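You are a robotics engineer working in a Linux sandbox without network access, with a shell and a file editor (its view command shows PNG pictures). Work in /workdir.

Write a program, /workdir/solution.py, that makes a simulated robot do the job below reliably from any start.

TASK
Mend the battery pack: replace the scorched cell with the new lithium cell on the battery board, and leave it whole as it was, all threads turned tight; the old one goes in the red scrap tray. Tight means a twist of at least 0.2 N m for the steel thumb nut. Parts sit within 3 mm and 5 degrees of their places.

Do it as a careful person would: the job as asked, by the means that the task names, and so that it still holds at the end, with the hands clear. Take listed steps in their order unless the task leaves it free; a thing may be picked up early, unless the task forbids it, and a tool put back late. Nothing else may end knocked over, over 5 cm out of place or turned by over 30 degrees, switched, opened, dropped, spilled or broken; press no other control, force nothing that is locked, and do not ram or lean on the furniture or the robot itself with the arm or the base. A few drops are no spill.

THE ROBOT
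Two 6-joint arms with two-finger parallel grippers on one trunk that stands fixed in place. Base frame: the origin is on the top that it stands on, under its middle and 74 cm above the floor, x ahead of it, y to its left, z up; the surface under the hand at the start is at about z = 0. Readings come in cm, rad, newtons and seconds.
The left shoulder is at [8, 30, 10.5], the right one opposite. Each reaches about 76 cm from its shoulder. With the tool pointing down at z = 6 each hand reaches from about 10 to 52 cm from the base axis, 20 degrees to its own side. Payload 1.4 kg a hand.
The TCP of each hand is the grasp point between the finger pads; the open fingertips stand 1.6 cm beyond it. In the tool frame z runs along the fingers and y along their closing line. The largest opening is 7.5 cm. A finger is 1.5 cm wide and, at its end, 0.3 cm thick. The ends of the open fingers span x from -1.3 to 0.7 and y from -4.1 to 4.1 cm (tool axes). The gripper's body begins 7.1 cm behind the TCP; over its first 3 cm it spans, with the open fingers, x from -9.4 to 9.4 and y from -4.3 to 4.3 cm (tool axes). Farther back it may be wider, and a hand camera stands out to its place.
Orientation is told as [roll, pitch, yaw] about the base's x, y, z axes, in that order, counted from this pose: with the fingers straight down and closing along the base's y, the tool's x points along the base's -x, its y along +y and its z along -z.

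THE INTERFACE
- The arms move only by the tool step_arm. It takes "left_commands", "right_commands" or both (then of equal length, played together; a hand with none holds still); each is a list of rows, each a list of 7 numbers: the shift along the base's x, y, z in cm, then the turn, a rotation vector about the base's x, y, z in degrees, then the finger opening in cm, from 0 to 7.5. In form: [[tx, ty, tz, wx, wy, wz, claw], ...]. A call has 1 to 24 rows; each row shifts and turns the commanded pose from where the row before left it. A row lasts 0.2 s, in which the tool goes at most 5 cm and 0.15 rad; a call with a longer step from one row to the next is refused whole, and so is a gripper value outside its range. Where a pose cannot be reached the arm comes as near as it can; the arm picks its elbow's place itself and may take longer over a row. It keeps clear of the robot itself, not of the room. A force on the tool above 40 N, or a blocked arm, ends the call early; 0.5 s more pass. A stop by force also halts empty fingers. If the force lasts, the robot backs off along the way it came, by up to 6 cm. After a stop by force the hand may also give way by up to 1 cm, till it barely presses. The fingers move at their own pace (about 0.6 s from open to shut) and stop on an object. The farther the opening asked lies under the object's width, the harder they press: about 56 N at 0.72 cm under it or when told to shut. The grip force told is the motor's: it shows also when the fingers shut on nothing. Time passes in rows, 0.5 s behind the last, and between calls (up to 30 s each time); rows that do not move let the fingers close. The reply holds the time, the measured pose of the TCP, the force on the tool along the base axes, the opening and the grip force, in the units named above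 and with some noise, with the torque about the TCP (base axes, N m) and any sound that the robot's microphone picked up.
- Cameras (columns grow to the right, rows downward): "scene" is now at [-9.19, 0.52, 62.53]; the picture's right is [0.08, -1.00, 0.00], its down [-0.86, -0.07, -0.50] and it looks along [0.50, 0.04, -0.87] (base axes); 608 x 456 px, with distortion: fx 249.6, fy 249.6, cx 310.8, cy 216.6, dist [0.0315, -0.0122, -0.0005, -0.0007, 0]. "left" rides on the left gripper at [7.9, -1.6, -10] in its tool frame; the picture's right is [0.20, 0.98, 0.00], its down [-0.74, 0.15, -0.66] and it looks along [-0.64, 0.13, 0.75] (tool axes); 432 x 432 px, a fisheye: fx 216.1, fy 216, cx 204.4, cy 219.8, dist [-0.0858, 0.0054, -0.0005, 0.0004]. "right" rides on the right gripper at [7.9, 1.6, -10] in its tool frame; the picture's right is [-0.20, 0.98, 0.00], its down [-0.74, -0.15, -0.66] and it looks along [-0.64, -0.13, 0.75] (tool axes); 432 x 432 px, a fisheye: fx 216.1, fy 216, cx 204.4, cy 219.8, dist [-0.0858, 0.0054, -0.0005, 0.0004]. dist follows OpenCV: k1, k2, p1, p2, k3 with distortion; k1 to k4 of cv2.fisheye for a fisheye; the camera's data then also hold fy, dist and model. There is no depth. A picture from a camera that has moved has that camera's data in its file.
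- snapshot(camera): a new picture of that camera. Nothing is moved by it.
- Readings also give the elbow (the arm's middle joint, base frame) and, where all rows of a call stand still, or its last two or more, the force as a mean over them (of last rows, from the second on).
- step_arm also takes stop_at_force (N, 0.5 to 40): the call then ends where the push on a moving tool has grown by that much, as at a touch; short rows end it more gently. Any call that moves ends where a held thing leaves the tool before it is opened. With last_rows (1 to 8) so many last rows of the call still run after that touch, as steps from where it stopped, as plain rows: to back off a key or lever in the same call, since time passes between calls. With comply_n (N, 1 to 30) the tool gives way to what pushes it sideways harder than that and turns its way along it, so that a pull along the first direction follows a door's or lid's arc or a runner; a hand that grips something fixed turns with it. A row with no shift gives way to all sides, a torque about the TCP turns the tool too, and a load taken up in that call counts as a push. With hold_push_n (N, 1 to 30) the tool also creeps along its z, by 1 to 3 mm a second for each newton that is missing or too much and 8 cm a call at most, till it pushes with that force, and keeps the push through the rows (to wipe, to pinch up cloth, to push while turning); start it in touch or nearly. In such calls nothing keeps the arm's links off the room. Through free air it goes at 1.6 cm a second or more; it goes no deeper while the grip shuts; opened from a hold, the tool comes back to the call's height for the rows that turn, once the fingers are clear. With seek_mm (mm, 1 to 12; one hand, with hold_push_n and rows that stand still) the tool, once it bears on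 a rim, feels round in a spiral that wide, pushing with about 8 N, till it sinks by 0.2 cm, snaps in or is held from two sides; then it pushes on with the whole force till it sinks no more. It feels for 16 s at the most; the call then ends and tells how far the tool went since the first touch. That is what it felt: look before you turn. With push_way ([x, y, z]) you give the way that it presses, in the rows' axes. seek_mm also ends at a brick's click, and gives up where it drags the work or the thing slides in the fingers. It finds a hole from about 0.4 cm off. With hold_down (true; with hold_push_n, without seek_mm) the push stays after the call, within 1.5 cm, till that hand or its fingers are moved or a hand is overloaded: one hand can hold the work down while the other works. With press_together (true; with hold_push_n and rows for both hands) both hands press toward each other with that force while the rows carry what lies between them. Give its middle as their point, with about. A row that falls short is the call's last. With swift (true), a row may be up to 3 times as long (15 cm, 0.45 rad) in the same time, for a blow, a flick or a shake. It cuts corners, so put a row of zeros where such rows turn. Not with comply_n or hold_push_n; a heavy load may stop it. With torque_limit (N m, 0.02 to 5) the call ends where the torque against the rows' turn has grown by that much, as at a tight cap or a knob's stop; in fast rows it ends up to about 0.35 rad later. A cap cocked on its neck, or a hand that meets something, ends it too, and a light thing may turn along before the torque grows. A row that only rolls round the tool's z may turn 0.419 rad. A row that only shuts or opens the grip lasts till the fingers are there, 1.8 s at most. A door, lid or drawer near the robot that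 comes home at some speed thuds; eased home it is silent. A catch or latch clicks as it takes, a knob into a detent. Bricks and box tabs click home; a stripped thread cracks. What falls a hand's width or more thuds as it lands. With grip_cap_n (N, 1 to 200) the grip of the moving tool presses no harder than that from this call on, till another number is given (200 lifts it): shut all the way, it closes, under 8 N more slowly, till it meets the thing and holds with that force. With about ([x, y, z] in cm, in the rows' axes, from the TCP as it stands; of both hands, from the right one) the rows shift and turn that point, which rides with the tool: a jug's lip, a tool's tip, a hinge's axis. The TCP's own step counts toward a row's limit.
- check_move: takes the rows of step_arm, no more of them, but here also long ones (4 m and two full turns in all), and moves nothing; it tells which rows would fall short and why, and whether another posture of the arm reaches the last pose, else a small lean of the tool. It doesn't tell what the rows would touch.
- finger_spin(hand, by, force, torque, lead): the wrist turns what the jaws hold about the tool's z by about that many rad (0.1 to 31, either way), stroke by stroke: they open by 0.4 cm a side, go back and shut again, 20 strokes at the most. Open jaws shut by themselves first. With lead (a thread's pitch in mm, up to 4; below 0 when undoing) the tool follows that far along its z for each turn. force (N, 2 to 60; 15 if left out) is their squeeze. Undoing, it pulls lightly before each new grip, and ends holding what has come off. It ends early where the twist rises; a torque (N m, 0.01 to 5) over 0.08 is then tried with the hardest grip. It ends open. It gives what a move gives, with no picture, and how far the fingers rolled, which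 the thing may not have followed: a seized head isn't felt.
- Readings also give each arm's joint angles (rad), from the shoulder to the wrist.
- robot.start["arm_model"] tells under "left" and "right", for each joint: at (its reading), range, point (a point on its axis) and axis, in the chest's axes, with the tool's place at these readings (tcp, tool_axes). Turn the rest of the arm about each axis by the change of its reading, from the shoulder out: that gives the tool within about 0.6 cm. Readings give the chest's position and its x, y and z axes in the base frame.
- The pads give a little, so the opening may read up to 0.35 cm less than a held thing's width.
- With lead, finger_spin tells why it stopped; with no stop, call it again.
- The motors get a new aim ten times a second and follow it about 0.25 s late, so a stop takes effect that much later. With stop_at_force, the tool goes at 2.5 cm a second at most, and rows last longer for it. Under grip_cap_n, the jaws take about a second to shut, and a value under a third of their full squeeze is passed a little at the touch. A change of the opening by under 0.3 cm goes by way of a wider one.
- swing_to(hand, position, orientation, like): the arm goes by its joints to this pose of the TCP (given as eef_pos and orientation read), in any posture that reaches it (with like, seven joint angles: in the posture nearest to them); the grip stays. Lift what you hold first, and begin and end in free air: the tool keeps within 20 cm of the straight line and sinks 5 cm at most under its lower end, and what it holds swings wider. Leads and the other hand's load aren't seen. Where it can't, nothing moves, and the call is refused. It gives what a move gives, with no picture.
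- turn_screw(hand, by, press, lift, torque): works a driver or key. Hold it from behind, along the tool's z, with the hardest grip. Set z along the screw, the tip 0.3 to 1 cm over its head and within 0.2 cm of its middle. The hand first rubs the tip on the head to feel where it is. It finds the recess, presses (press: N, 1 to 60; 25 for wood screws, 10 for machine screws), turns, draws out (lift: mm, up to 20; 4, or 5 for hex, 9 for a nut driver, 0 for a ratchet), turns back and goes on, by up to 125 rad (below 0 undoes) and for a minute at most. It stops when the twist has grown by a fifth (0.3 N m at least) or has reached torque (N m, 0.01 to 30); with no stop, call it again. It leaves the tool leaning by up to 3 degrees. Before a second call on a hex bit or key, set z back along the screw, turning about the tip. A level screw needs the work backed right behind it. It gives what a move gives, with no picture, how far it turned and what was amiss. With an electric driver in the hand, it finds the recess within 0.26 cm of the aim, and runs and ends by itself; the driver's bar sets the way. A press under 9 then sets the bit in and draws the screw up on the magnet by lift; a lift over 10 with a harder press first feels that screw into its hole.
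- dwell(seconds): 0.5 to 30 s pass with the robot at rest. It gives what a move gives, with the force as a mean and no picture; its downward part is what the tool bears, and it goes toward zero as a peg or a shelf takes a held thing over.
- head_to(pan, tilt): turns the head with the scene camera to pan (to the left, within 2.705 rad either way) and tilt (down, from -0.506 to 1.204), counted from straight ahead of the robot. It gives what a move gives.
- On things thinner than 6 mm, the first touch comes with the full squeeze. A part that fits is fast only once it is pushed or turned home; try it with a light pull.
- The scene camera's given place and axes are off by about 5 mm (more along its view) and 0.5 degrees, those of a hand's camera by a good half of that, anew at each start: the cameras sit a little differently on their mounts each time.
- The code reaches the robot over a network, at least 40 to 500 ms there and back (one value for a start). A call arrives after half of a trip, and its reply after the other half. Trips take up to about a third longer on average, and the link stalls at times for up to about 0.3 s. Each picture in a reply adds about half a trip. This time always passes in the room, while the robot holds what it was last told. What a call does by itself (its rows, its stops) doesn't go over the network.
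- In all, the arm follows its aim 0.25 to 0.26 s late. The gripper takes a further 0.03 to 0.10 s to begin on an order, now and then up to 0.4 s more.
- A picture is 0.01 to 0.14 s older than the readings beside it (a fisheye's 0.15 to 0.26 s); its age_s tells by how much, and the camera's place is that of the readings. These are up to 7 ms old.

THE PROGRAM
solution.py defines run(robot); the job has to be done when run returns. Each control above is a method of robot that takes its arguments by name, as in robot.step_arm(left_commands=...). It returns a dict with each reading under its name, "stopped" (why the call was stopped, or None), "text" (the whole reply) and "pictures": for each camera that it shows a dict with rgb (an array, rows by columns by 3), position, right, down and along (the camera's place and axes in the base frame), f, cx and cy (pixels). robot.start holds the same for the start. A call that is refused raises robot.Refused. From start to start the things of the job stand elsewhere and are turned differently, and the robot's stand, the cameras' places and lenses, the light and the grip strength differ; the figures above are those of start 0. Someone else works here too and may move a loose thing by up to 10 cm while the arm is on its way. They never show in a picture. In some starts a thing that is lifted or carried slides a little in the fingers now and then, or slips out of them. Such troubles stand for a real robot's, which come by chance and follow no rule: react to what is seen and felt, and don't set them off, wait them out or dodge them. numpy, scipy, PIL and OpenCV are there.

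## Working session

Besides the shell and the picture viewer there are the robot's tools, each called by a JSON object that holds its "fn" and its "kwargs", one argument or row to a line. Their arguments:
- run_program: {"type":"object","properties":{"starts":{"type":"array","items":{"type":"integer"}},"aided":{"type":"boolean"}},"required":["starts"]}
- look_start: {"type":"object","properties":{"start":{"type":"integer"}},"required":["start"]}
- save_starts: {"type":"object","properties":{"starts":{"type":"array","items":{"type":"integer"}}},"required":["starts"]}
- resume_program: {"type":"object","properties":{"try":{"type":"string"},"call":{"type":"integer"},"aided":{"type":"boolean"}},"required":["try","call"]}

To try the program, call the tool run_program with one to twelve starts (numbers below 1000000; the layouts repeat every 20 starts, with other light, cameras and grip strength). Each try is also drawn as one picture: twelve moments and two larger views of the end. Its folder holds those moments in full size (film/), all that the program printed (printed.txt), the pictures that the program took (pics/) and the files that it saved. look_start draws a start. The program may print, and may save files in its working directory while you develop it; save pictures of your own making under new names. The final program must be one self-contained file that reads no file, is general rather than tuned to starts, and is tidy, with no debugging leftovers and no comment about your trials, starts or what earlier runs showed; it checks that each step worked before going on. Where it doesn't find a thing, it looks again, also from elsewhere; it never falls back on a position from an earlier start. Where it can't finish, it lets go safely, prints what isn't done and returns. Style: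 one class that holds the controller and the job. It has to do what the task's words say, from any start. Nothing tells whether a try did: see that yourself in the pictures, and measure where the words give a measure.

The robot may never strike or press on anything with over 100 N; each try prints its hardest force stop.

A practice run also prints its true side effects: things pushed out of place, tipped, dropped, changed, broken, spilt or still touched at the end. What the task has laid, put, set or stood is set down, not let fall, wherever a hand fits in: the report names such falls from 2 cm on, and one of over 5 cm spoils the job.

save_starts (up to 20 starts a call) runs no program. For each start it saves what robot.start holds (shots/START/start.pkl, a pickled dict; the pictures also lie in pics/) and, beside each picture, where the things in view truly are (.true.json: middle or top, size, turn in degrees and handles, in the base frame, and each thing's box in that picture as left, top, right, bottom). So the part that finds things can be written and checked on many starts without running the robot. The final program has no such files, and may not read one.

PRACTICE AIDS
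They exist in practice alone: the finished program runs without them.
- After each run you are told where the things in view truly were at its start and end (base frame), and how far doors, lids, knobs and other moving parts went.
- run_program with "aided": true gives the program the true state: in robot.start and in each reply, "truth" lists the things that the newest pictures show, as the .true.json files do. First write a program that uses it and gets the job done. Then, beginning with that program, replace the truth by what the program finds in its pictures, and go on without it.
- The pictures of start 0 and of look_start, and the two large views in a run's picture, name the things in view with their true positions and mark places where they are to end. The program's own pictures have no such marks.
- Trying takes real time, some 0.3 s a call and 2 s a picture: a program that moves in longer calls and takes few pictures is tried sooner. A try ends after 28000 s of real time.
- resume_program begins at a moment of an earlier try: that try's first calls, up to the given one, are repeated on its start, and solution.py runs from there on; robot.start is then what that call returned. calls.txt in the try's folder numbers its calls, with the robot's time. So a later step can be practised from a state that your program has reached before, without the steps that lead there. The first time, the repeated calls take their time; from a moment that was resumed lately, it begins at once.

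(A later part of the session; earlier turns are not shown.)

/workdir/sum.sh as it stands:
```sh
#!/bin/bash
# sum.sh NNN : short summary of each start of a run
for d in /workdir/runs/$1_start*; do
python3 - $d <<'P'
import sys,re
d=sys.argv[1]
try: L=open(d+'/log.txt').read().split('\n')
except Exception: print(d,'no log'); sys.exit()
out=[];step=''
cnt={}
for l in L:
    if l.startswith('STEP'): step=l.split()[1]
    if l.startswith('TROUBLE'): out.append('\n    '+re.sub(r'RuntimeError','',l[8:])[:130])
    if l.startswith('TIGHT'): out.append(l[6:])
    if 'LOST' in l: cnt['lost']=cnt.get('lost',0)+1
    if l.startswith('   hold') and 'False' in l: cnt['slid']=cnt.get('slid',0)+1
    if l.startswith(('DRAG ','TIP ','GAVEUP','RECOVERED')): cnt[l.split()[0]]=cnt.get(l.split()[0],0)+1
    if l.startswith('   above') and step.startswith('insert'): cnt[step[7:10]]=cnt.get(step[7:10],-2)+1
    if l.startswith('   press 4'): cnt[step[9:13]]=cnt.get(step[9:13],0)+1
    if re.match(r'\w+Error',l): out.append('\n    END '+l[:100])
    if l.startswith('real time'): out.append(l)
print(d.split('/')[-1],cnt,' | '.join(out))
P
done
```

```bash
cd /workdir; cp solution.py dev/solution_fallback033.py; ./sum.sh 033 | cut -c1-190; sed -n '/STEP insert_newcell/,$p' runs/033_start115/log.txt | grep -v "^ look\|trim\|STATE\|check_move" | cut -c1-200 | head -30
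```

```text
033_start112 {'new': 1, 'con': 1, 'righ': 1, 'left': 1} True turns 0.01 -0.01 | True turns -0.12 -0.13 | real time 1784 cpu 35 sim 1315.9
033_start113 {'new': 3, 'con': 1, 'slid': 1, 'righ': 1, 'left': 1} True turns -0.04 -0.07 | 
    screw_on_leftnut ('the left nut is the other way up') # 524 t 876.0 | 
    screw_on_leftnut ('the left nut is the other way up') # 530 t 887.6 | 
    screw_on_leftnut ('the left nut is the other way up') # 537 t 899.1 | 
    screw_on_leftnut ('the left nut is the other way up') # 543 t 910.7 | 
    screw_on_leftnut ('the left nut is the other way up') # 550 t 922.6 | 
    screw_on_leftnut ('the left nut is the other way up') # 556 t 934.2 | True turns -0.30 -0.30 | real time 1665 cpu 44 sim 1209.3
033_start114 {'slid': 1, 'new': 1, 'con': 1, 'righ': 1, 'TIP': 1, 'left': 1} True turns -0.04 -0.05 | 
    screw_on_leftnut ('the left nut slipped out of the fingers') # 517 t 1036.9 | True turns -0.35 -0.35 | real time 1966 cpu 41 sim 1476.7
033_start115 {'slid': 1, 'lost': 7} 
    scrap ('the scorched cell slipped out of the fingers') # 294 t 608.3 | 
    insert_newcell ('the new cell slipped out of the fingers') # 363 t 716.1 | 
    insert_newcell ('the new cell is not to be seen') # 426 t 824.7 | 
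    insert_newcell ('the new cell is not to be seen') # 489 t 936.7 | 
    insert_newcell ('the new cell is not to be seen') # 551 t 1045.4 | 
    insert_newcell ('the new cell is not to be seen') # 613 t 1153.2 | 
    insert_newcell ('the new cell is not to be seen') # 676 t 1263.4 | 
    insert_newcell ('the new cell is not to be seen') # 738 t 1370.2 | 
    insert_newcell ('the new cell is not to be seen') # 800 t 1477.9 | real time 1648 cpu 117 sim 1483.0
033_start116 {'new': 1, 'con': 1, 'righ': 1, 'left': 4} False turns 0.14 0.02 | True turns -0.01 -0.07 | True turns -0.05 -0.06 | real time 1782 cpu 45 sim 1242.8
033_start117 {'slid': 1, 'new': 1, 'con': 1, 'righ': 1, 'left': 1} False turns 0.31 0.18 | True turns -0.18 -0.20 | False turns 0.26 0.14 | True turns -0.44 -0.44 | real time 1976 cpu 34 sim
033_start118 {'lost': 6, 'new': 1, 'con': 1, 'righ': 1, 'left': 1} False turns 0.20 0.08 | True turns 0.02 -0.04 | True turns -0.06 -0.07 | real time 1790 cpu 33 sim 1336.2
033_start119 {'slid': 1, 'new': 1, 'con': 1, 'righ': 1, 'left': 1} True turns -0.25 -0.25 | True turns -0.16 -0.17 | real time 1586 cpu 34 sim 1131.9
033_start120 {'slid': 2, 'new': 1, 'con': 1, 'righ': 2, 'left': 1} False turns 0.17 0.05 | True turns -0.14 -0.15 | True turns -0.33 -0.35 | real time 1869 cpu 33 sim 1335.8
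033_start121 {'slid': 2, 'new': 1, 'DRAG': 1, 'lost': 1, 'con': 1, 'righ': 1, 'left': 1} 
    take_off_contactbar ('the contact bar slipped out of the fingers') # 280 t 561.7 | 
    screw_on_rightnut ('the right nut slipped out of the fingers') # 450 t 885.5 | 
    screw_on_rightnut ('the right nut slipped out of the fingers') # 477 t 926.7 | 
    screw_on_rightnut ('the right nut slipped out of the fingers') # 502 t 964.8 | True turns -0.23 -0.23 | 
    screw_on_leftnut ('the left arm was stopped on its way') # 669 t 1292.1 | True turns -0.04 -0.05 | real time 2168 cpu 88 sim 1615.2
033_start122 {'lost': 2, 'slid': 1, 'new': 1, 'con': 1, 'righ': 1, 'left': 1} False turns 0.21 0.09 | True turns 0.00 -0.06 | True turns -0.04 -0.05 | real time 1722 cpu 34 sim 1250.6
033_start123 {'new': 1, 'con': 1, 'righ': 1, 'left': 1} True turns -0.17 -0.17 | True turns -0.15 -0.16 | real time 1652 cpu 35 sim 1237.0
STEP insert_newcell # 344 t 689.6
PICK new cell right lean 0.40 side 0.00 yaw 15 claw 4.2 [ -9.63 -23.72   4.25] tilt [ 0. -0.] yaw -2.0
   find 97 still_there new cell True [(92, 0.94), (91, 0.93)] [ -9.7  -23.66   4.25] tilt [-0. -0.] yaw -2.0 
   find 99 still_there new cell True [(88, 0.9), (88, 0.9)] [ -9.67 -23.64   4.25] tilt [-0. -0.] yaw -2.0 
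   hold 102 new cell True [(52, 0.9), (52, 0.9), (48, 0.74), (31, 0.46)] d [0. 0. 0.] [0. 0. 0.] [ -9.69 -23.63   6.78] tilt [0.7 0.3] yaw 15.0 
WAY [-6.44 -0.89 -0.  ]
   #362 step_arm {} | stopped in row 9 (right hand): the held thing left the tool; the commanded pose is now the measured one |  | w 0.0 g 4.8 F [0.1, 1.2, -0.3] M [0.1, -0.01, 0.01] t 714.6
TROUBLE insert_newcell RuntimeError('the new cell slipped out of the fingers') # 363 t 716.1
   #364 step_arm {} | None | heard: thud, thud | w 0.0 g 5.1 F [1.3, 1.9, 1.6] M [0.0, 0.01, 0.02] t 717.2
STEP insert_newcell # 368 t 724.0
   find 107 examine new cell False [(3, 0.06), (3, 0.05)]
   find 109 spot new cell False []
   find 111 spot new cell False [(25, 0.36)]
   find 113 spot new cell False []
   find 115 spot new cell False [(19, 0.19)]
   find 117 spot new cell False []
   find 119 spot new cell True [(47, 0.48)] [-2.28  5.13  6.65] tilt [0. 0.] yaw -0.2 
   find 123 examine new cell False [(15, 0.15), (8, 0.1)]
   find 124 spot new cell False []
   find 126 spot new cell False [(8, 0.12)]
   find 128 spot new cell True [(39, 0.5)] [-2.02  1.04  6.65] tilt [-0.  0.] yaw 0.0 
   find 132 examine new cell False [(13, 0.13), (9, 0.09)]
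   find 133 spot new cell False []
   find 135 spot new cell False []
   find 137 spot new cell False []
   find 139 spot new cell False []
TROUBLE insert_newcell RuntimeError('the new cell is not to be seen') # 426 t 824.7
STEP insert_newcell # 429 t 830.0
   find 144 examine new cell False [(2, 0.04), (3, 0.05)]
   find 146 spot new cell False []
```

```bash
cd /workdir; sed -n '/STEP screw_on_leftnut/,$p' runs/033_start113/log.txt | grep "PICK\|find\|SET\|TROUBLE" | cut -c1-170 | head -16; grep -n "left nut" runs/033_start113/log.txt | grep "find\|SET" | head -3 | cut -c1-170; grep -B5 -A3 "TROUBLE screw_on_leftnut" runs/033_start121/log.txt | cut -c1-330
```

```text
PICK left nut right lean 0.16 side 0.00 yaw 75 claw 5.0 [10.48 -1.74  1.7 ] tilt [0. 0.] yaw 82.4
   find 135 still_there left nut True [(48, 1.31), (48, 1.32), (45, 1.37)] [10.44 -1.64  1.7 ] tilt [0. 0.] FLIP yaw -97.6 
TROUBLE screw_on_leftnut RuntimeError('the left nut is the other way up') # 524 t 876.0
PICK left nut right lean 0.72 side 0.00 yaw 120 claw 5.0 [10.44 -1.64  1.7 ] tilt [0. 0.] FLIP yaw -97.6
   find 138 still_there left nut True [(25, 1.0), (54, 1.28), (49, 1.17)] [10.32 -1.75  1.7 ] tilt [-0. -0.] yaw 82.3 
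TROUBLE screw_on_leftnut RuntimeError('the left nut is the other way up') # 530 t 887.6
PICK left nut right lean 0.16 side 0.00 yaw 75 claw 5.0 [10.32 -1.75  1.7 ] tilt [-0. -0.] yaw 82.3
   find 141 still_there left nut True [(48, 1.28), (48, 1.28), (46, 1.37)] [10.44 -1.63  1.7 ] tilt [0. 0.] FLIP yaw -97.7 
TROUBLE screw_on_leftnut RuntimeError('the left nut is the other way up') # 537 t 899.1
PICK left nut right lean 0.72 side 0.00 yaw 120 claw 5.0 [10.44 -1.63  1.7 ] tilt [0. 0.] FLIP yaw -97.7
   find 144 still_there left nut True [(30, 1.04), (53, 1.29), (50, 1.1)] [10.33 -1.78  1.7 ] tilt [-0. -0.] yaw 80.2 
TROUBLE screw_on_leftnut RuntimeError('the left nut is the other way up') # 543 t 910.7
PICK left nut right lean 0.16 side 0.00 yaw 75 claw 5.0 [10.33 -1.78  1.7 ] tilt [-0. -0.] yaw 80.2
   find 147 still_there left nut True [(48, 1.33), (48, 1.33), (45, 1.35)] [10.44 -1.63  1.7 ] tilt [-0.  0.] FLIP yaw -99.8 
TROUBLE screw_on_leftnut RuntimeError('the left nut is the other way up') # 550 t 922.6
PICK left nut right lean 0.72 side 0.00 yaw 120 claw 5.0 [10.44 -1.63  1.7 ] tilt [-0.  0.] FLIP yaw -99.8
102:SET left nut [10.5 -1.5  1.7] tilt [-0. -0.] yaw 75.0
106:   find 48 still_there left nut True [(45, 1.12), (45, 1.11), (47, 1.07)] [10.48 -1.74  1.7 ] tilt [0. 0.] yaw 82.4 
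272:   find 135 still_there left nut True [(48, 1.31), (48, 1.32), (45, 1.37)] [10.44 -1.64  1.7 ] tilt [0. 0.] FLIP yaw -97.6 
   trim [ 0.06  0.11 -0.1 ] -> [ 0.01  0.05 -0.01  0.  ] in 2
 look 187 l 192 0.93 98/108  d 0.13 off [-0.01  0.07  0.01] [0.2 0.2 0.1] pack [-1.33  0.3 ] 7.9 TCP [ 6.75 12.42  2.9 ] tilt [-8.4  4.4] yaw -30.4 w 2.57 # 664 t 1281.7
 look 188 l 242 0.91 140/158  d 0.1 off [ 0.03  0.11 -0.04] [0.3 0.  0.3] pack [-1.35  0.28] 8.0 TCP [ 6.69 12.38  5.91] tilt [-8.6  4.3] yaw -30.3 w 2.54 # 667 t 1286.2
   hold 189 left nut True [(28, 0.74), (31, 0.82), (30, 0.79)] d [0. 0. 0.] [0. 0. 0.] [ 7.16 12.08  4.72] tilt [-0.4 -0.5] yaw -30.3 
   #668 step_arm {} | None | left hand out of reach, approached as far as the arm can: row 15 (row 15: joint 4 at its end (1 is at the shoulder); short by 0.6 cm and 0.052 rad) | w 2.54 g 32.1 F [2.6, -1.4, 0.8] M [-0.04, -0.02, -0.02] t 1290.7
TROUBLE screw_on_leftnut RuntimeError('the left arm was stopped on its way') # 669 t 1292.1
STATE t5 at call 669
STEP screw_on_leftnut # 672 t 1298.2
SET left nut [ 7.5 12.   1.7] tilt [-0. -0.] yaw -30.0
```

```bash
cd /workdir; ls; ls dev | tail -60; wc -l dev/sol.py; cat build_log.sh; cat sum.sh
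```

```text
__pycache__
build_log.sh
ctx.sh
dev
kin.py
m.sh
mont.py
pics
runs
shots
show.sh
solution.py
start0
sum.sh
v
zoom.py
t4.py
t40.py
t41.py
t42.py
t43.py
t44.py
t45.py
t46.py
t47.py
t48.py
t49.py
t5.py
t50.py
t51.py
t52.py
t53.py
t54.py
t55.py
t56.py
t57.py
t58.py
t59.py
t6.py
t60.py
t61.py
t62.py
t62h.py
t63.py
t64.py
t65.py
t66.py
t67.py
t68.py
t7.py
t70.py
t71.py
t72.py
t73.py
t74.py
t75.py
t76.py
t77.py
t78.py
t79.py
t8.py
t80.py
t81.py
t82.py
t83.py
t84.py
t85.py
t86.py
t87.py
t88.py
t89.py
t9.py
t90.py
tb.py
unused.py
vis.py
1878 dev/sol.py
#!/bin/bash
# solution.py = sol.py + logging wrapper, in one file
cd /workdir
{ cat dev/sol.py; echo; echo; echo "_M = Record(**globals())"; grep -v "sys.path.insert" dev/dev.py; cat <<'P'
def _go(c):
    c.most = 30
    c.mend()
def run(robot): main(robot, _M, _go)
P
} > solution.py
python3 -c "import ast;ast.parse(open('/workdir/solution.py').read())"
#!/bin/bash
# sum.sh NNN : short summary of each start of a run
for d in /workdir/runs/$1_start*; do
python3 - $d <<'P'
import sys,re
d=sys.argv[1]
try: L=open(d+'/log.txt').read().split('\n')
except Exception: print(d,'no log'); sys.exit()
out=[];step=''
cnt={}
for l in L:
    if l.startswith('STEP'): step=l.split()[1]
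    if l.startswith('TROUBLE'): out.append('\n    '+re.sub(r'RuntimeError','',l[8:])[:130])
    if l.startswith('TIGHT'): out.append(l[6:])
    if 'LOST' in l: cnt['lost']=cnt.get('lost',0)+1
    if l.startswith('   hold') and 'False' in l: cnt['slid']=cnt.get('slid',0)+1
    if l.startswith(('DRAG ','TIP ','GAVEUP','RECOVERED')): cnt[l.split()[0]]=cnt.get(l.split()[0],0)+1
    if l.startswith('   above') and step.startswith('insert'): cnt[step[7:10]]=cnt.get(step[7:10],-2)+1
    if l.startswith('   press 4'): cnt[step[9:13]]=cnt.get(step[9:13],0)+1
    if re.match(r'\w+Error',l): out.append('\n    END '+l[:100])
    if l.startswith('real time'): out.append(l)
print(d.split('/')[-1],cnt,' | '.join(out))
P
done
```

```bash
cd /workdir; sed -n 1,420p dev/sol.py
```

```text
"""Mends a battery pack: nuts and contact bar off, scorched cell into the tray, new cell in, bar and nuts back on.

The known shapes of the board and the parts are fitted to the edges in the pictures. That tells where the things
are and, as the arms' own readings are off, where each hand truly is. Every step is checked by sight or by feel,
and begun anew if a thing has slipped or was moved.
"""
from itertools import islice, product
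from types import SimpleNamespace as Record

import cv2
import numpy as np
from numpy.linalg import inv, norm
from scipy.spatial.transform import Rotation
from scipy.special import expit

# Lengths are in cm. The board frame has its origin on the desk under the middle of the pack,
# x away from the robot and y along the row of cells. A pose is a 4 x 4 matrix.
MAT_TOP = 1.0
MAT = ((-12, -36, 0), (18, 36, MAT_TOP))
PLATE = ((-4.2, -9.5, 1), (4.2, 9.5, 1.55))
BASE = ((-1.56, -8, 1.6), (1.56, 8, 2.15))
SOCKETS = ((-1.5, -5.1, 2.2), (1.5, 5.1, 3.4))
PLUG = ((-3.35, -6.77, 1.55), (-1.85, -5.23, 2.4))
STAND = ((-2.63, -26.62, 1), (.63, -17.38, 2.6))
RESTS = (((6.5, -16, 1), (11.5, -15, 2)), ((6.5, -25, 1), (11.5, -24, 2)))
LEAFLET = [((x, -26, 0), (44, 28, z)) for x, z in ((23, 3), (24.5, 8), (27, 15), (30.5, 27))]    # it leans back
SEARCH = ((-20, 23), (-44, 44))
POST_Y, POST_TOP, STUD_TOP = 6.8, 8.7, 10.5
SLOT_Y, SLOT_FLOOR, SLOT_RIM = (3.6, 1.2, -1.2, -3.6), 2.2, 3.4
POSTS = [((-.5, y - .5, 2.4), (.5, y + .5, POST_TOP)) for y in (POST_Y, -POST_Y)]
STUDS = [((-.3, y - .3, POST_TOP), (.3, y + .3, STUD_TOP)) for y in (POST_Y, -POST_Y)]
BAR_TOP, THREAD_TURNS, THREAD_PITCH = 9.7, 6, .1
STRIPS = [((-.41, a, .5), (.41, b, .56)) for a, b in ((-5.65, -2.98), (-1.81, 1.81), (2.98, 5.65))]    # on the bar
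NUB, BAND = .15, 1.85    # a cell's plus button, and where its red band begins
DISC, HUB = .9, .85      # the thickness of a nut's knurled disc, and the radius of the hub beneath it
TRAY_FLOOR = 1.4
MEETING = (27, 0, 25)    # where the hands pass a thing, in the base frame
CLEAR = 12.5    # what moves across the board stays above this height

# Outline of one finger in the tool frame, with y counted from its pad.
FINGER_TIP = 1.65
FINGER_OUTER = ((.58, .385, 1.29), (.66, .755, -1.18), (.71, 1.627, -3.41))
FINGER_INNER = ((-1.2, .1, 1.29), (-2.13, .1, .09), (-3.09, .1, -1.41), (-4.41, .1, -3.41))
TOOL_DOWN = np.diag([-1., 1., -1.])
JOINTS = [0, 1, 3, 4, 5, 6]
TIP = np.array([-.2, 0, FINGER_TIP])
PAD = TIP - [0, 0, .6]
PLAY = np.array([.006, .016, .016, .012, .010, .010])    # joint lag from friction, rad
LEVER = np.array([33., 30., 33., 19., 17., 8.])          # tool travel for a joint's rad
STIFFNESS = np.array([80., 80., 80., 10., 10., 10.])     # N m for a joint's rad
STRETCHED = .7                                           # with the elbow bent less, a fast move makes the arm swing
SPIN_LEAN = np.radians(9.3)                              # at this lean the wrist stands over the fingertips
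STROKE, NUT_CLAW = 3.4, 4.4
WIDE, NARROW = 2.4, 1.3                                  # how much wider than a thing the fingers open
PASSING = 3.                                             # a cell lifted this far can pass between its neighbours
ALL_YAWS = np.arange(-np.pi, np.pi, np.pi / 12)
ACROSS = np.array([-np.pi / 2, np.pi / 2])               # yaws at which the fingers close across the row of cells
AROUND = [(0, 0), (0, 0), (0, 1), (0, -1), (1, 0), (-1, 0), (0, 2), (0, -2), (1, 1), (-1, -1), (1, -1), (-1, 1)]
TWIST = .38                                              # N m at the wrist for a tight nut, friction included
HOLD_DOWN = 9                                            # N that keep the pack from turning along with a nut

# Colour classes; a negative one stands for all other colours.
ANY, BLUE, ORANGE, YELLOW, DARK, RED, GREEN, WRAP, CHARRED, MOTTLED, STEEL = range(11)

# Kinds of things: half sizes, the colour class inside their edges and the step of a search for them; the leans and
# the depth of the fingers on them, and how far they may turn in the grip. One that is round about z has rims (radius,
# z), a waist where it is gripped when it has toppled, and tilts at which it can be set down. A cell's z points to plus.
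NUT = Record(half=np.array([1.3, 1.3, .7]), colour=ANY, step=.35, leans=(SPIN_LEAN,), depth=1.15, skew=.07,
             round=True, rims=((1.3, .7), (1.3, .7 - DISC), (HUB, -.7)), waist=.25, tilts=(0, 1.85, np.pi),
             rests=((np.pi, [0]), (np.pi / 2, ALL_YAWS[::2])), slopes=())
CELL = Record(half=np.array([.9, .9, 3.25]), colour=WRAP, step=.5, leans=(.4, .25, .1), depth=2., skew=.25,
              round=True, rims=((.9, 3.25), (.9, -3.25)), waist=1.6, tilts=(0, np.pi / 2),
              rests=((np.pi / 2, ALL_YAWS),), slopes=(-.7, -.35, .35, .7))
BAR = Record(half=np.array([1.3, 8.2, .5]), colour=ANY, step=.5, leans=(.25, .1), depth=.75, skew=.25, round=False,
             rests=[(roll, np.arange(0, np.pi, .13)) for roll in np.arange(4) * np.pi / 2],
             slopes=(-.55, -.35, -.15, .15, .35, .55))
TRAY = Record(half=np.array([4.5, 6., 1.4]), colour=RED, step=1., round=False, rests=((0, ALL_YAWS[12:]),), slopes=())
TRAY_PARTS = (((-4.5, -6, -1.4), (4.5, 6, -1)), ((-4.5, -6, -1), (-4, 6, 1.4)), ((4, -6, -1), (4.5, 6, 1.4)),
              ((-4, -6, -1), (4, -5.5, 1.4)), ((-4, 5.5, -1), (4, 6, 1.4)))
SPARE_LEANS = (-.1, -.3, .45, .65, -.55)    # for things that lie close to others
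RIGHTING_LEANS = (-.6, .72)                 # the gripper's body comes near the floor at these


def pose(R=None, p=(0, 0, 0)):
    T = np.eye(4)
    if R is not None:
        T[:3, :3] = R[:3, :3]
    T[:3, 3] = p
    return T


def shift(x=0., y=0., z=0.):
    return pose(p=(x, y, z))


def turn(v):
    return cv2.Rodrigues(np.array(v, float))[0]


def rotvec(R):
    return Rotation.from_matrix(R[:3, :3]).as_rotvec()


def apply(T, points):
    return np.asarray(points, float) @ T[:3, :3].T + T[:3, 3]


def spread_over(poses, points):
    return np.einsum('nij,kj->nki', poses[:, :3, :3], points) + poses[:, None, :3, 3]


def unit(v):
    return v / (norm(v, axis=-1, keepdims=True) + 1e-12)


def gap(A, B):
    """The shift and the turn that lead from pose B to pose A."""
    return np.r_[A[:3, 3] - B[:3, 3], rotvec(A[:3, :3] @ B[:3, :3].T)]


def moved(T, step):
    return pose(turn(step[3:]) @ T[:3, :3], T[:3, 3] + step[:3])


def nudge(x, pivot=(0, 0, 0)):
    """A small shift x[:3] and a turn x[3:6] about the pivot."""
    R = turn(x[3:6])
    return pose(R, np.add(x[:3], pivot) - R @ pivot)


def spin(yaw):
    return pose(turn([0, 0, yaw]))


def tilted(angle):
    return pose(turn([0, angle, 0]))


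def lattice(*axes):
    return np.stack(np.meshgrid(*axes, indexing='ij'), -1).reshape(-1, len(axes)).astype(float)


def tool_pose(p, yaw=0., lean=0.):
    """Fingers down at p, turned by yaw and leant about their closing line."""
    return pose(turn([0, 0, yaw]) @ turn([0, -lean, 0]) @ TOOL_DOWN, p)


def camera_pose(pic):
    u, _, vt = np.linalg.svd(np.array([pic['right'], pic['down'], pic['along']]).T)
    return pose(u @ vt, pic['position'])


def project(pic, points):
    x, y, z = np.moveaxis(points, -1, 0)
    k = pic['dist']
    if pic['model'] == 'fisheye':
        r = np.hypot(x, y) + 1e-12
        angle = np.minimum(np.arctan2(r, z), 1.8)
        scale = angle * np.polyval([*k[3::-1], 1], angle ** 2) / r
        u, v = x * scale, y * scale
    else:
        a, b = x / np.maximum(z, 1e-3), y / np.maximum(z, 1e-3)
        r2 = np.minimum(a * a + b * b, 3)
        scale = 1 + r2 * (k[0] + r2 * (k[1] + r2 * k[4]))
        u = a * scale + 2 * k[2] * a * b + k[3] * (r2 + 2 * a * a)
        v = b * scale + 2 * k[3] * a * b + k[2] * (r2 + 2 * b * b)
    return np.stack([pic['f'] * u + pic['cx'], pic['fy'] * v + pic['cy']], -1)


def sample(image, pixels):
    flat = np.clip(pixels, -9, 9999).reshape(-1, 2).astype(np.float32)
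    grid = np.pad(flat, ((0, 256 - len(flat) % 256), (0, 0))).reshape(-1, 256, 2)
    values = cv2.remap(image, grid, None, cv2.INTER_LINEAR).reshape(-1, *image.shape[2:])
    return values[:len(flat)].reshape(pixels.shape[:-1] + image.shape[2:])


# An outline is an array with one row for each point: place, tangent, outward way, colour class.
def line(a, b, outward, colour, step):
    a, b = np.asarray(a, float), np.asarray(b, float)
    n = max(1, int(norm(b - a) / step))
    points = a + (np.arange(n)[:, None] + .5) / n * (b - a)
    return np.hstack([points, np.tile([*unit(b - a), *outward, colour], (n, 1))])


def arc(radius, z, colour, n, middle=0., span=2 * np.pi, y=0.):
    angle = middle + span * ((np.arange(n) + .5) / n - .5)
    c, s, zero = np.cos(angle), np.sin(angle), np.zeros(n)
    return np.stack([radius * c, y + radius * s, zero + z, -s, c, zero, c, s, zero, zero + colour], 1)


def box_outline(box, eye, colour, step):
    """The silhouette of a box from eye or, with no eye, the rim of its top."""
    low, high = np.array(box, float)
    rows = []
    for i, j, k in ((0, 1, 2), (1, 0, 2), (2, 0, 1)):
        for sj, sk in ((-1, -1), (-1, 1), (1, -1), (1, 1)):
            outward = np.zeros(3)
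            outward[j], outward[k] = sj, sk
            a = np.where(outward > 0, high, low)
            b = a.copy()
            a[i], b[i] = low[i] + .15, high[i] - .15
            if eye is None:
                wanted, outward[2] = i != 2 and sk > 0, 0
            else:
                wanted = (sj * (eye[j] - a[j]) > 0) != (sk * (eye[k] - a[k]) > 0)
            if wanted and b[i] > a[i]:
                rows.append(line(a, b, outward, colour, step))
    return np.vstack(rows)


def cylinder_outline(radius, half, eye, colour):
    """The silhouette of a cylinder about z from eye. The colour does not hold for its faces."""
    facing = np.arctan2(eye[1], eye[0])
    side = np.arccos(min(1, radius / (norm(eye[:2]) + 1e-9)))
    rows = []
    for z in (half, -half):
        if eye[2] / z > 1:
            rows.append(arc(radius, z, ANY, 16, facing + np.pi, 2 * (np.pi - side) - .2))
        elif side > .2:
            rows.append(arc(radius, z, colour, 14, facing, 2 * side - .3))
            rows[-1][:, 8] = np.sign(z)
    for angle in (facing - side, facing + side) if side > .2 else ():
        way = np.array([np.cos(angle), np.sin(angle), 0])
        rows.append(line(radius * way - [0, 0, half - .1], radius * way + [0, 0, half - .1], way, colour, .25))
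    return np.vstack(rows)


def nut_outline(eye):
    """The edges of a nut's disc, hub and hole that show to eye."""
    radius, _, half = NUT.half
    facing, rows = np.arctan2(eye[1], eye[0]), []
    for r, low, high in ((radius, half - DISC, half), (HUB, -half, half - DISC)):
        rows += [arc(r, z, ANY, int(22 * r)) for z in (low, high)]
        if norm(eye[:2]) > .4 * norm(eye):
            for angle in facing + np.array([-1, 1]) * np.arccos(r / norm(eye[:2])):
                way = np.array([np.cos(angle), np.sin(angle), 0])
                rows.append(line(r * way + [0, 0, low], r * way + [0, 0, high], way, ANY, .22))
    if abs(eye[2]) > .3 * norm(eye):
        rows.append(arc(.3, half * np.sign(eye[2]), ANY, 10))
    rows = np.vstack(rows)
    rays = rows[:, None, :3] + np.geomspace(.05, 1.8, 7)[:, None] * unit(eye - rows[:, :3])[:, None]
    r, z = norm(rays[..., :2], axis=2) + .01, rays[..., 2]
    return rows[~((abs(z) < half - .002) & (r < np.where(z > half - DISC + .002, radius, HUB))).any(1)]


def outline_of(thing, eye, colour):
    """The edges that a thing shows to eye, both in its own frame."""
    kind, facing = thing.kind, np.arctan2(eye[1], eye[0])
    radius, _, half = kind.half
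    if kind is CELL:
        rows = [carried(shift(z=-NUB / 2), cylinder_outline(radius, half - NUB / 2, eye + [0, 0, NUB / 2], colour))]
        if thing.seat is None and norm(eye[:2]) > 3:
            rows.append(arc(radius, BAND, RED, 20, facing, 2.2))
            rows[-1][:, 6:9] = 0, 0, -1
    elif kind is NUT:
        rows = [nut_outline(eye)]
    else:
        rows = [box_outline((-kind.half, kind.half), eye, colour, .3)]
        if kind is TRAY:    # it narrows toward its foot
            rows[0][:, :2] *= 1 - .035 * (half - rows[0][:, 2:3])
        elif abs(eye[2]) > 2:
            rows += ([box_outline(strip, None, ORANGE, .2) for strip in STRIPS] if eye[2] > 0 else
                     [arc(.35, -half, -DARK, 12, y=y) for y in SLOT_Y])
            rows += [arc(.4, half * np.sign(eye[2]), ANY, 12, y=y) for y in (POST_Y, -POST_Y) if thing.seat is None]
    return np.vstack(rows)


def marks_of(thing, rest, eye):
    """Groups of points on and around a thing, each with the colour class that it should show. A cell faces along x."""
    kind = thing.kind
    x, _, z = kind.half
    if kind is CELL:
        parts = ([((-2, -.5, 1), GREEN)] if thing.colour == WRAP else
                 [((-2.7, 1.3), MOTTLED), ((-1.2, -.5, .2), CHARRED)])
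        return [*[(lattice([.8], [-.4, .4], heights), colour) for heights, colour in parts],
                (lattice([.8], [-.4, .4], [2.2, 2.7]), RED), (lattice([0], [-1.6, 1.6], [-2, 0, 1.3]), -parts[0][1])]
    if kind is NUT and lies(kind, rest):    # its faces mirror the mat; the top of its rim shines
        return [(arc(x, z, ANY, 5, np.arctan2(*rest[2, 1::-1]), 1.8)[:, :3], STEEL) for z in (.05, .45)]
    if kind is NUT:
        return [(arc(.9, kind.waist, ANY, 8)[:, :3], STEEL)]
    around = box_outline((-kind.half - [1, 1, 0], kind.half + [1, 1, -z]), None, ANY, 2.5)[:, :3]
    if kind is BAR:
        side = np.sign(apply(inv(rest), eye)[2])    # copper strips show on its top, and none beneath
        middle = lattice([0], np.linspace(-4.8, 4.8, 3 if side > 0 else 5), [side * z])
        return [(lattice([-.85, .85], np.linspace(-7.6, 7.6, 7), [side * z]), DARK), (around, -DARK),
                (lattice([0], SLOT_Y, [side * z]), -DARK), (middle, side * ORANGE)]
    return [(box_outline((.9 * -kind.half, .9 * kind.half), None, ANY, 2.5)[:, :3], RED), (around, -WRAP)]


def carried(T, outline):
    return np.hstack([apply(T, outline[:, :3]), outline[:, 3:6] @ T[:3, :3].T, outline[:, 6:9] @ T[:3, :3].T,
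                      outline[:, 9:]])


def hidden(points, eye, box):
    """Which points lie in the box, or behind it as seen from eye."""
    way, ends = eye - points + 1e-9, []
    for margin in (.12, -.04):
        a, b = (np.array(box[0]) - margin - points) / way, (np.array(box[1]) + margin - points) / way
        ends += [np.minimum(a, b).max(-1), np.maximum(a, b).min(-1)]
    near, far, inner_near, inner_far = ends
    return (near < 1) & ((near < far) & (near > 0) | (inner_near < inner_far) & (inner_far > 0))


def hull(width):
    """Points on the gripper in the tool frame."""
    fingers = [lattice(np.linspace(back, .7, 3 - int(back / 1.5)),
                       [-width / 2 - thick, -width / 2, width / 2, width / 2 + thick], [z])
               for z, back, thick in ((FINGER_TIP, -1, .35), (0, -2.2, .6), (-1.5, -3.1, .9), (-3.2, -4.4, 1.7),
                                      (-4.2, -8.5, 2.2), (-5.4, -9.4, 2.7))]
    return np.vstack([*fingers, lattice(np.linspace(-9.4, 1, 8), np.linspace(-4.3, 4.3, 7), [-7.1]),
                      lattice([3.5, 6, 8, 10], [-3, -1, 1, 3], [-7.6])])


def corners(kind, step=99.):
    return lattice(*[np.linspace(-h, h, 2 + int(2 * h / step)) for h in kind.half])


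def height(kind, T):
    """How high the middle of a thing at pose T is over the floor on which it rests."""
    if kind.round:
        return max(np.hypot(*T[2, :2]) * radius - T[2, 2] * z for radius, z in kind.rims)
    return abs(T[2, :3]) @ kind.half


def ground(points):
    """The height of the mat or the desk beneath each point."""
    return MAT_TOP * ((points > MAT[0]) & (points < MAT[1]))[..., :2].all(-1)


def lies(kind, T):
    """Whether a round thing is on its side."""
    return kind.round and abs(T[2, 2]) < .8


def toppled(kind, T):
    return kind.round and T[2, 2] < .8


def squared(kind, T, tool):
    """The pose of a loose thing at T once the fingers have shut on it."""
    axis, closing = T[:3, 2 if kind.round else 0], tool[:3, 1]
    want = axis - axis @ closing * closing if kind.round else axis @ closing * closing
    T = nudge([0, 0, 0, *np.cross(axis, unit(want))], apply(tool, PAD)) @ T
    return shift(*-apply(inv(tool), T[:3, 3])[1] * closing) @ T


def faced(poses, eye):
    """Poses of a round thing, turned about its z till its x points toward eye."""
    poses, axis = poses.copy(), poses[..., :3, 2]
    side = unit(np.cross(axis, eye - poses[..., :3, 3]))
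    poses[..., :3, 0], poses[..., :3, 1] = np.cross(side, axis), side
    return poses


def yaw_of(T):
    """The turn of a pose's y axis about the upright."""
    return np.arctan2(-T[0, 1], T[1, 1])


def tilt_of(T):
    return np.arctan2(norm(T[:2, 2]), T[2, 2])


def wrapped(angle):
    return (angle + np.pi) % (2 * np.pi) - np.pi


class PackMender:
    """Sees, moves and mends. A step that does not work out raises RuntimeError."""

    def __init__(self, robot):
        self.robot = robot
        self.board = None
        self.hands = [self.make_hand(name, side) for name, side in (('left', 1), ('right', -1))]
        self.pack = self.pack_place = np.eye(4)
        self.things = []
        self.bar = self.add('contact bar', BAR, shift(z=BAR_TOP - BAR.half[2]))
        self.nuts = [self.add(f'{side} nut', NUT, shift(0, y, BAR_TOP + NUT.half[2]))
                     for side, y in (('right', -POST_Y), ('left', POST_Y))]
        self.cells = [self.add('cell', CELL, shift(0, y, SLOT_FLOOR + CELL.half[2])) for y in SLOT_Y]
        self.new, self.tray = self.add('new cell', CELL), self.add('scrap tray', TRAY)
        self.old = None
        self.take(robot.start)

    def add(self, name, kind, seat=None):
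        """A thing has a pose T on the board (None while unknown) and, while it sits on the pack, a seat there."""
        thing = Record(name=name, kind=kind, colour=kind.colour, seat=seat, place=seat, T=seat, turns=0.)
        self.things.append(thing)
        return thing

    # ---------------------------------------------------------------- pictures

    def make_view(self, pic, T):
        """Colour maps of a picture, balanced on the mat. T leads from the board to the camera."""
        rgb = pic['rgb'].astype(np.float32)
        log = np.log(cv2.GaussianBlur(rgb, (0, 0), .8) + 6)
        free = np.zeros(rgb.shape[:2], np.float32)
        free[3:-3, 3:-3] = 1
        if pic['model'] == 'fisheye':
            rows, columns = np.indices(free.shape)
            free *= np.hypot(columns - pic['cx'], rows - pic['cy']) < .97 * pic['f']
        grid = project(pic, apply(T, [(x, y, MAT_TOP) for x in range(-10, 17, 2) for y in range(-34, 35, 2)]))
        tones = sample(log, grid)[sample(free, grid) > .9]
        if len(tones) < 10:
            tones = log[free > 0]
        tones = tones[tones[:, 1] >= np.percentile(tones[:, 1], 30)]
        blueness = tones[:, 2] - tones[:, 0]
        mat = np.median(tones[blueness >= np.median(blueness)], 0)
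        r, g, b = np.moveaxis(log - mat, 2, 0)
        blue = expit((.17 - np.hypot(b - r, 1.5 * (b - g))) / .03) * expit((g + .75) / .1)
        red = expit((r - g - .48) / .06) * expit((b - g + .16 + .3 * (r - g)) / .04)
        green = expit((g - r - .2) / .06) * expit((g - b - .13) / .03)
        maps = {BLUE: blue, RED: red, GREEN: green,
                WRAP: np.maximum(red, green), CHARRED: expit((-g - .8) / .1), DARK: expit((-g - .4) / .1),
                MOTTLED: expit((g - b - .27) / .03) * expit((1.05 - r + g) / .08),
                ORANGE: expit((r - b - .85) / .08) * expit((r - g - .48) / .05),
                YELLOW: expit((g - b - .55) / .08) * expit((.45 - r + g) / .05),
                STEEL: expit((.15 - np.hypot(r - g - .2, b - g + .11)) / .025) * expit((g + .85) / .07)}
        maps.update({-colour: 1 - member for colour, member in maps.items()})
```

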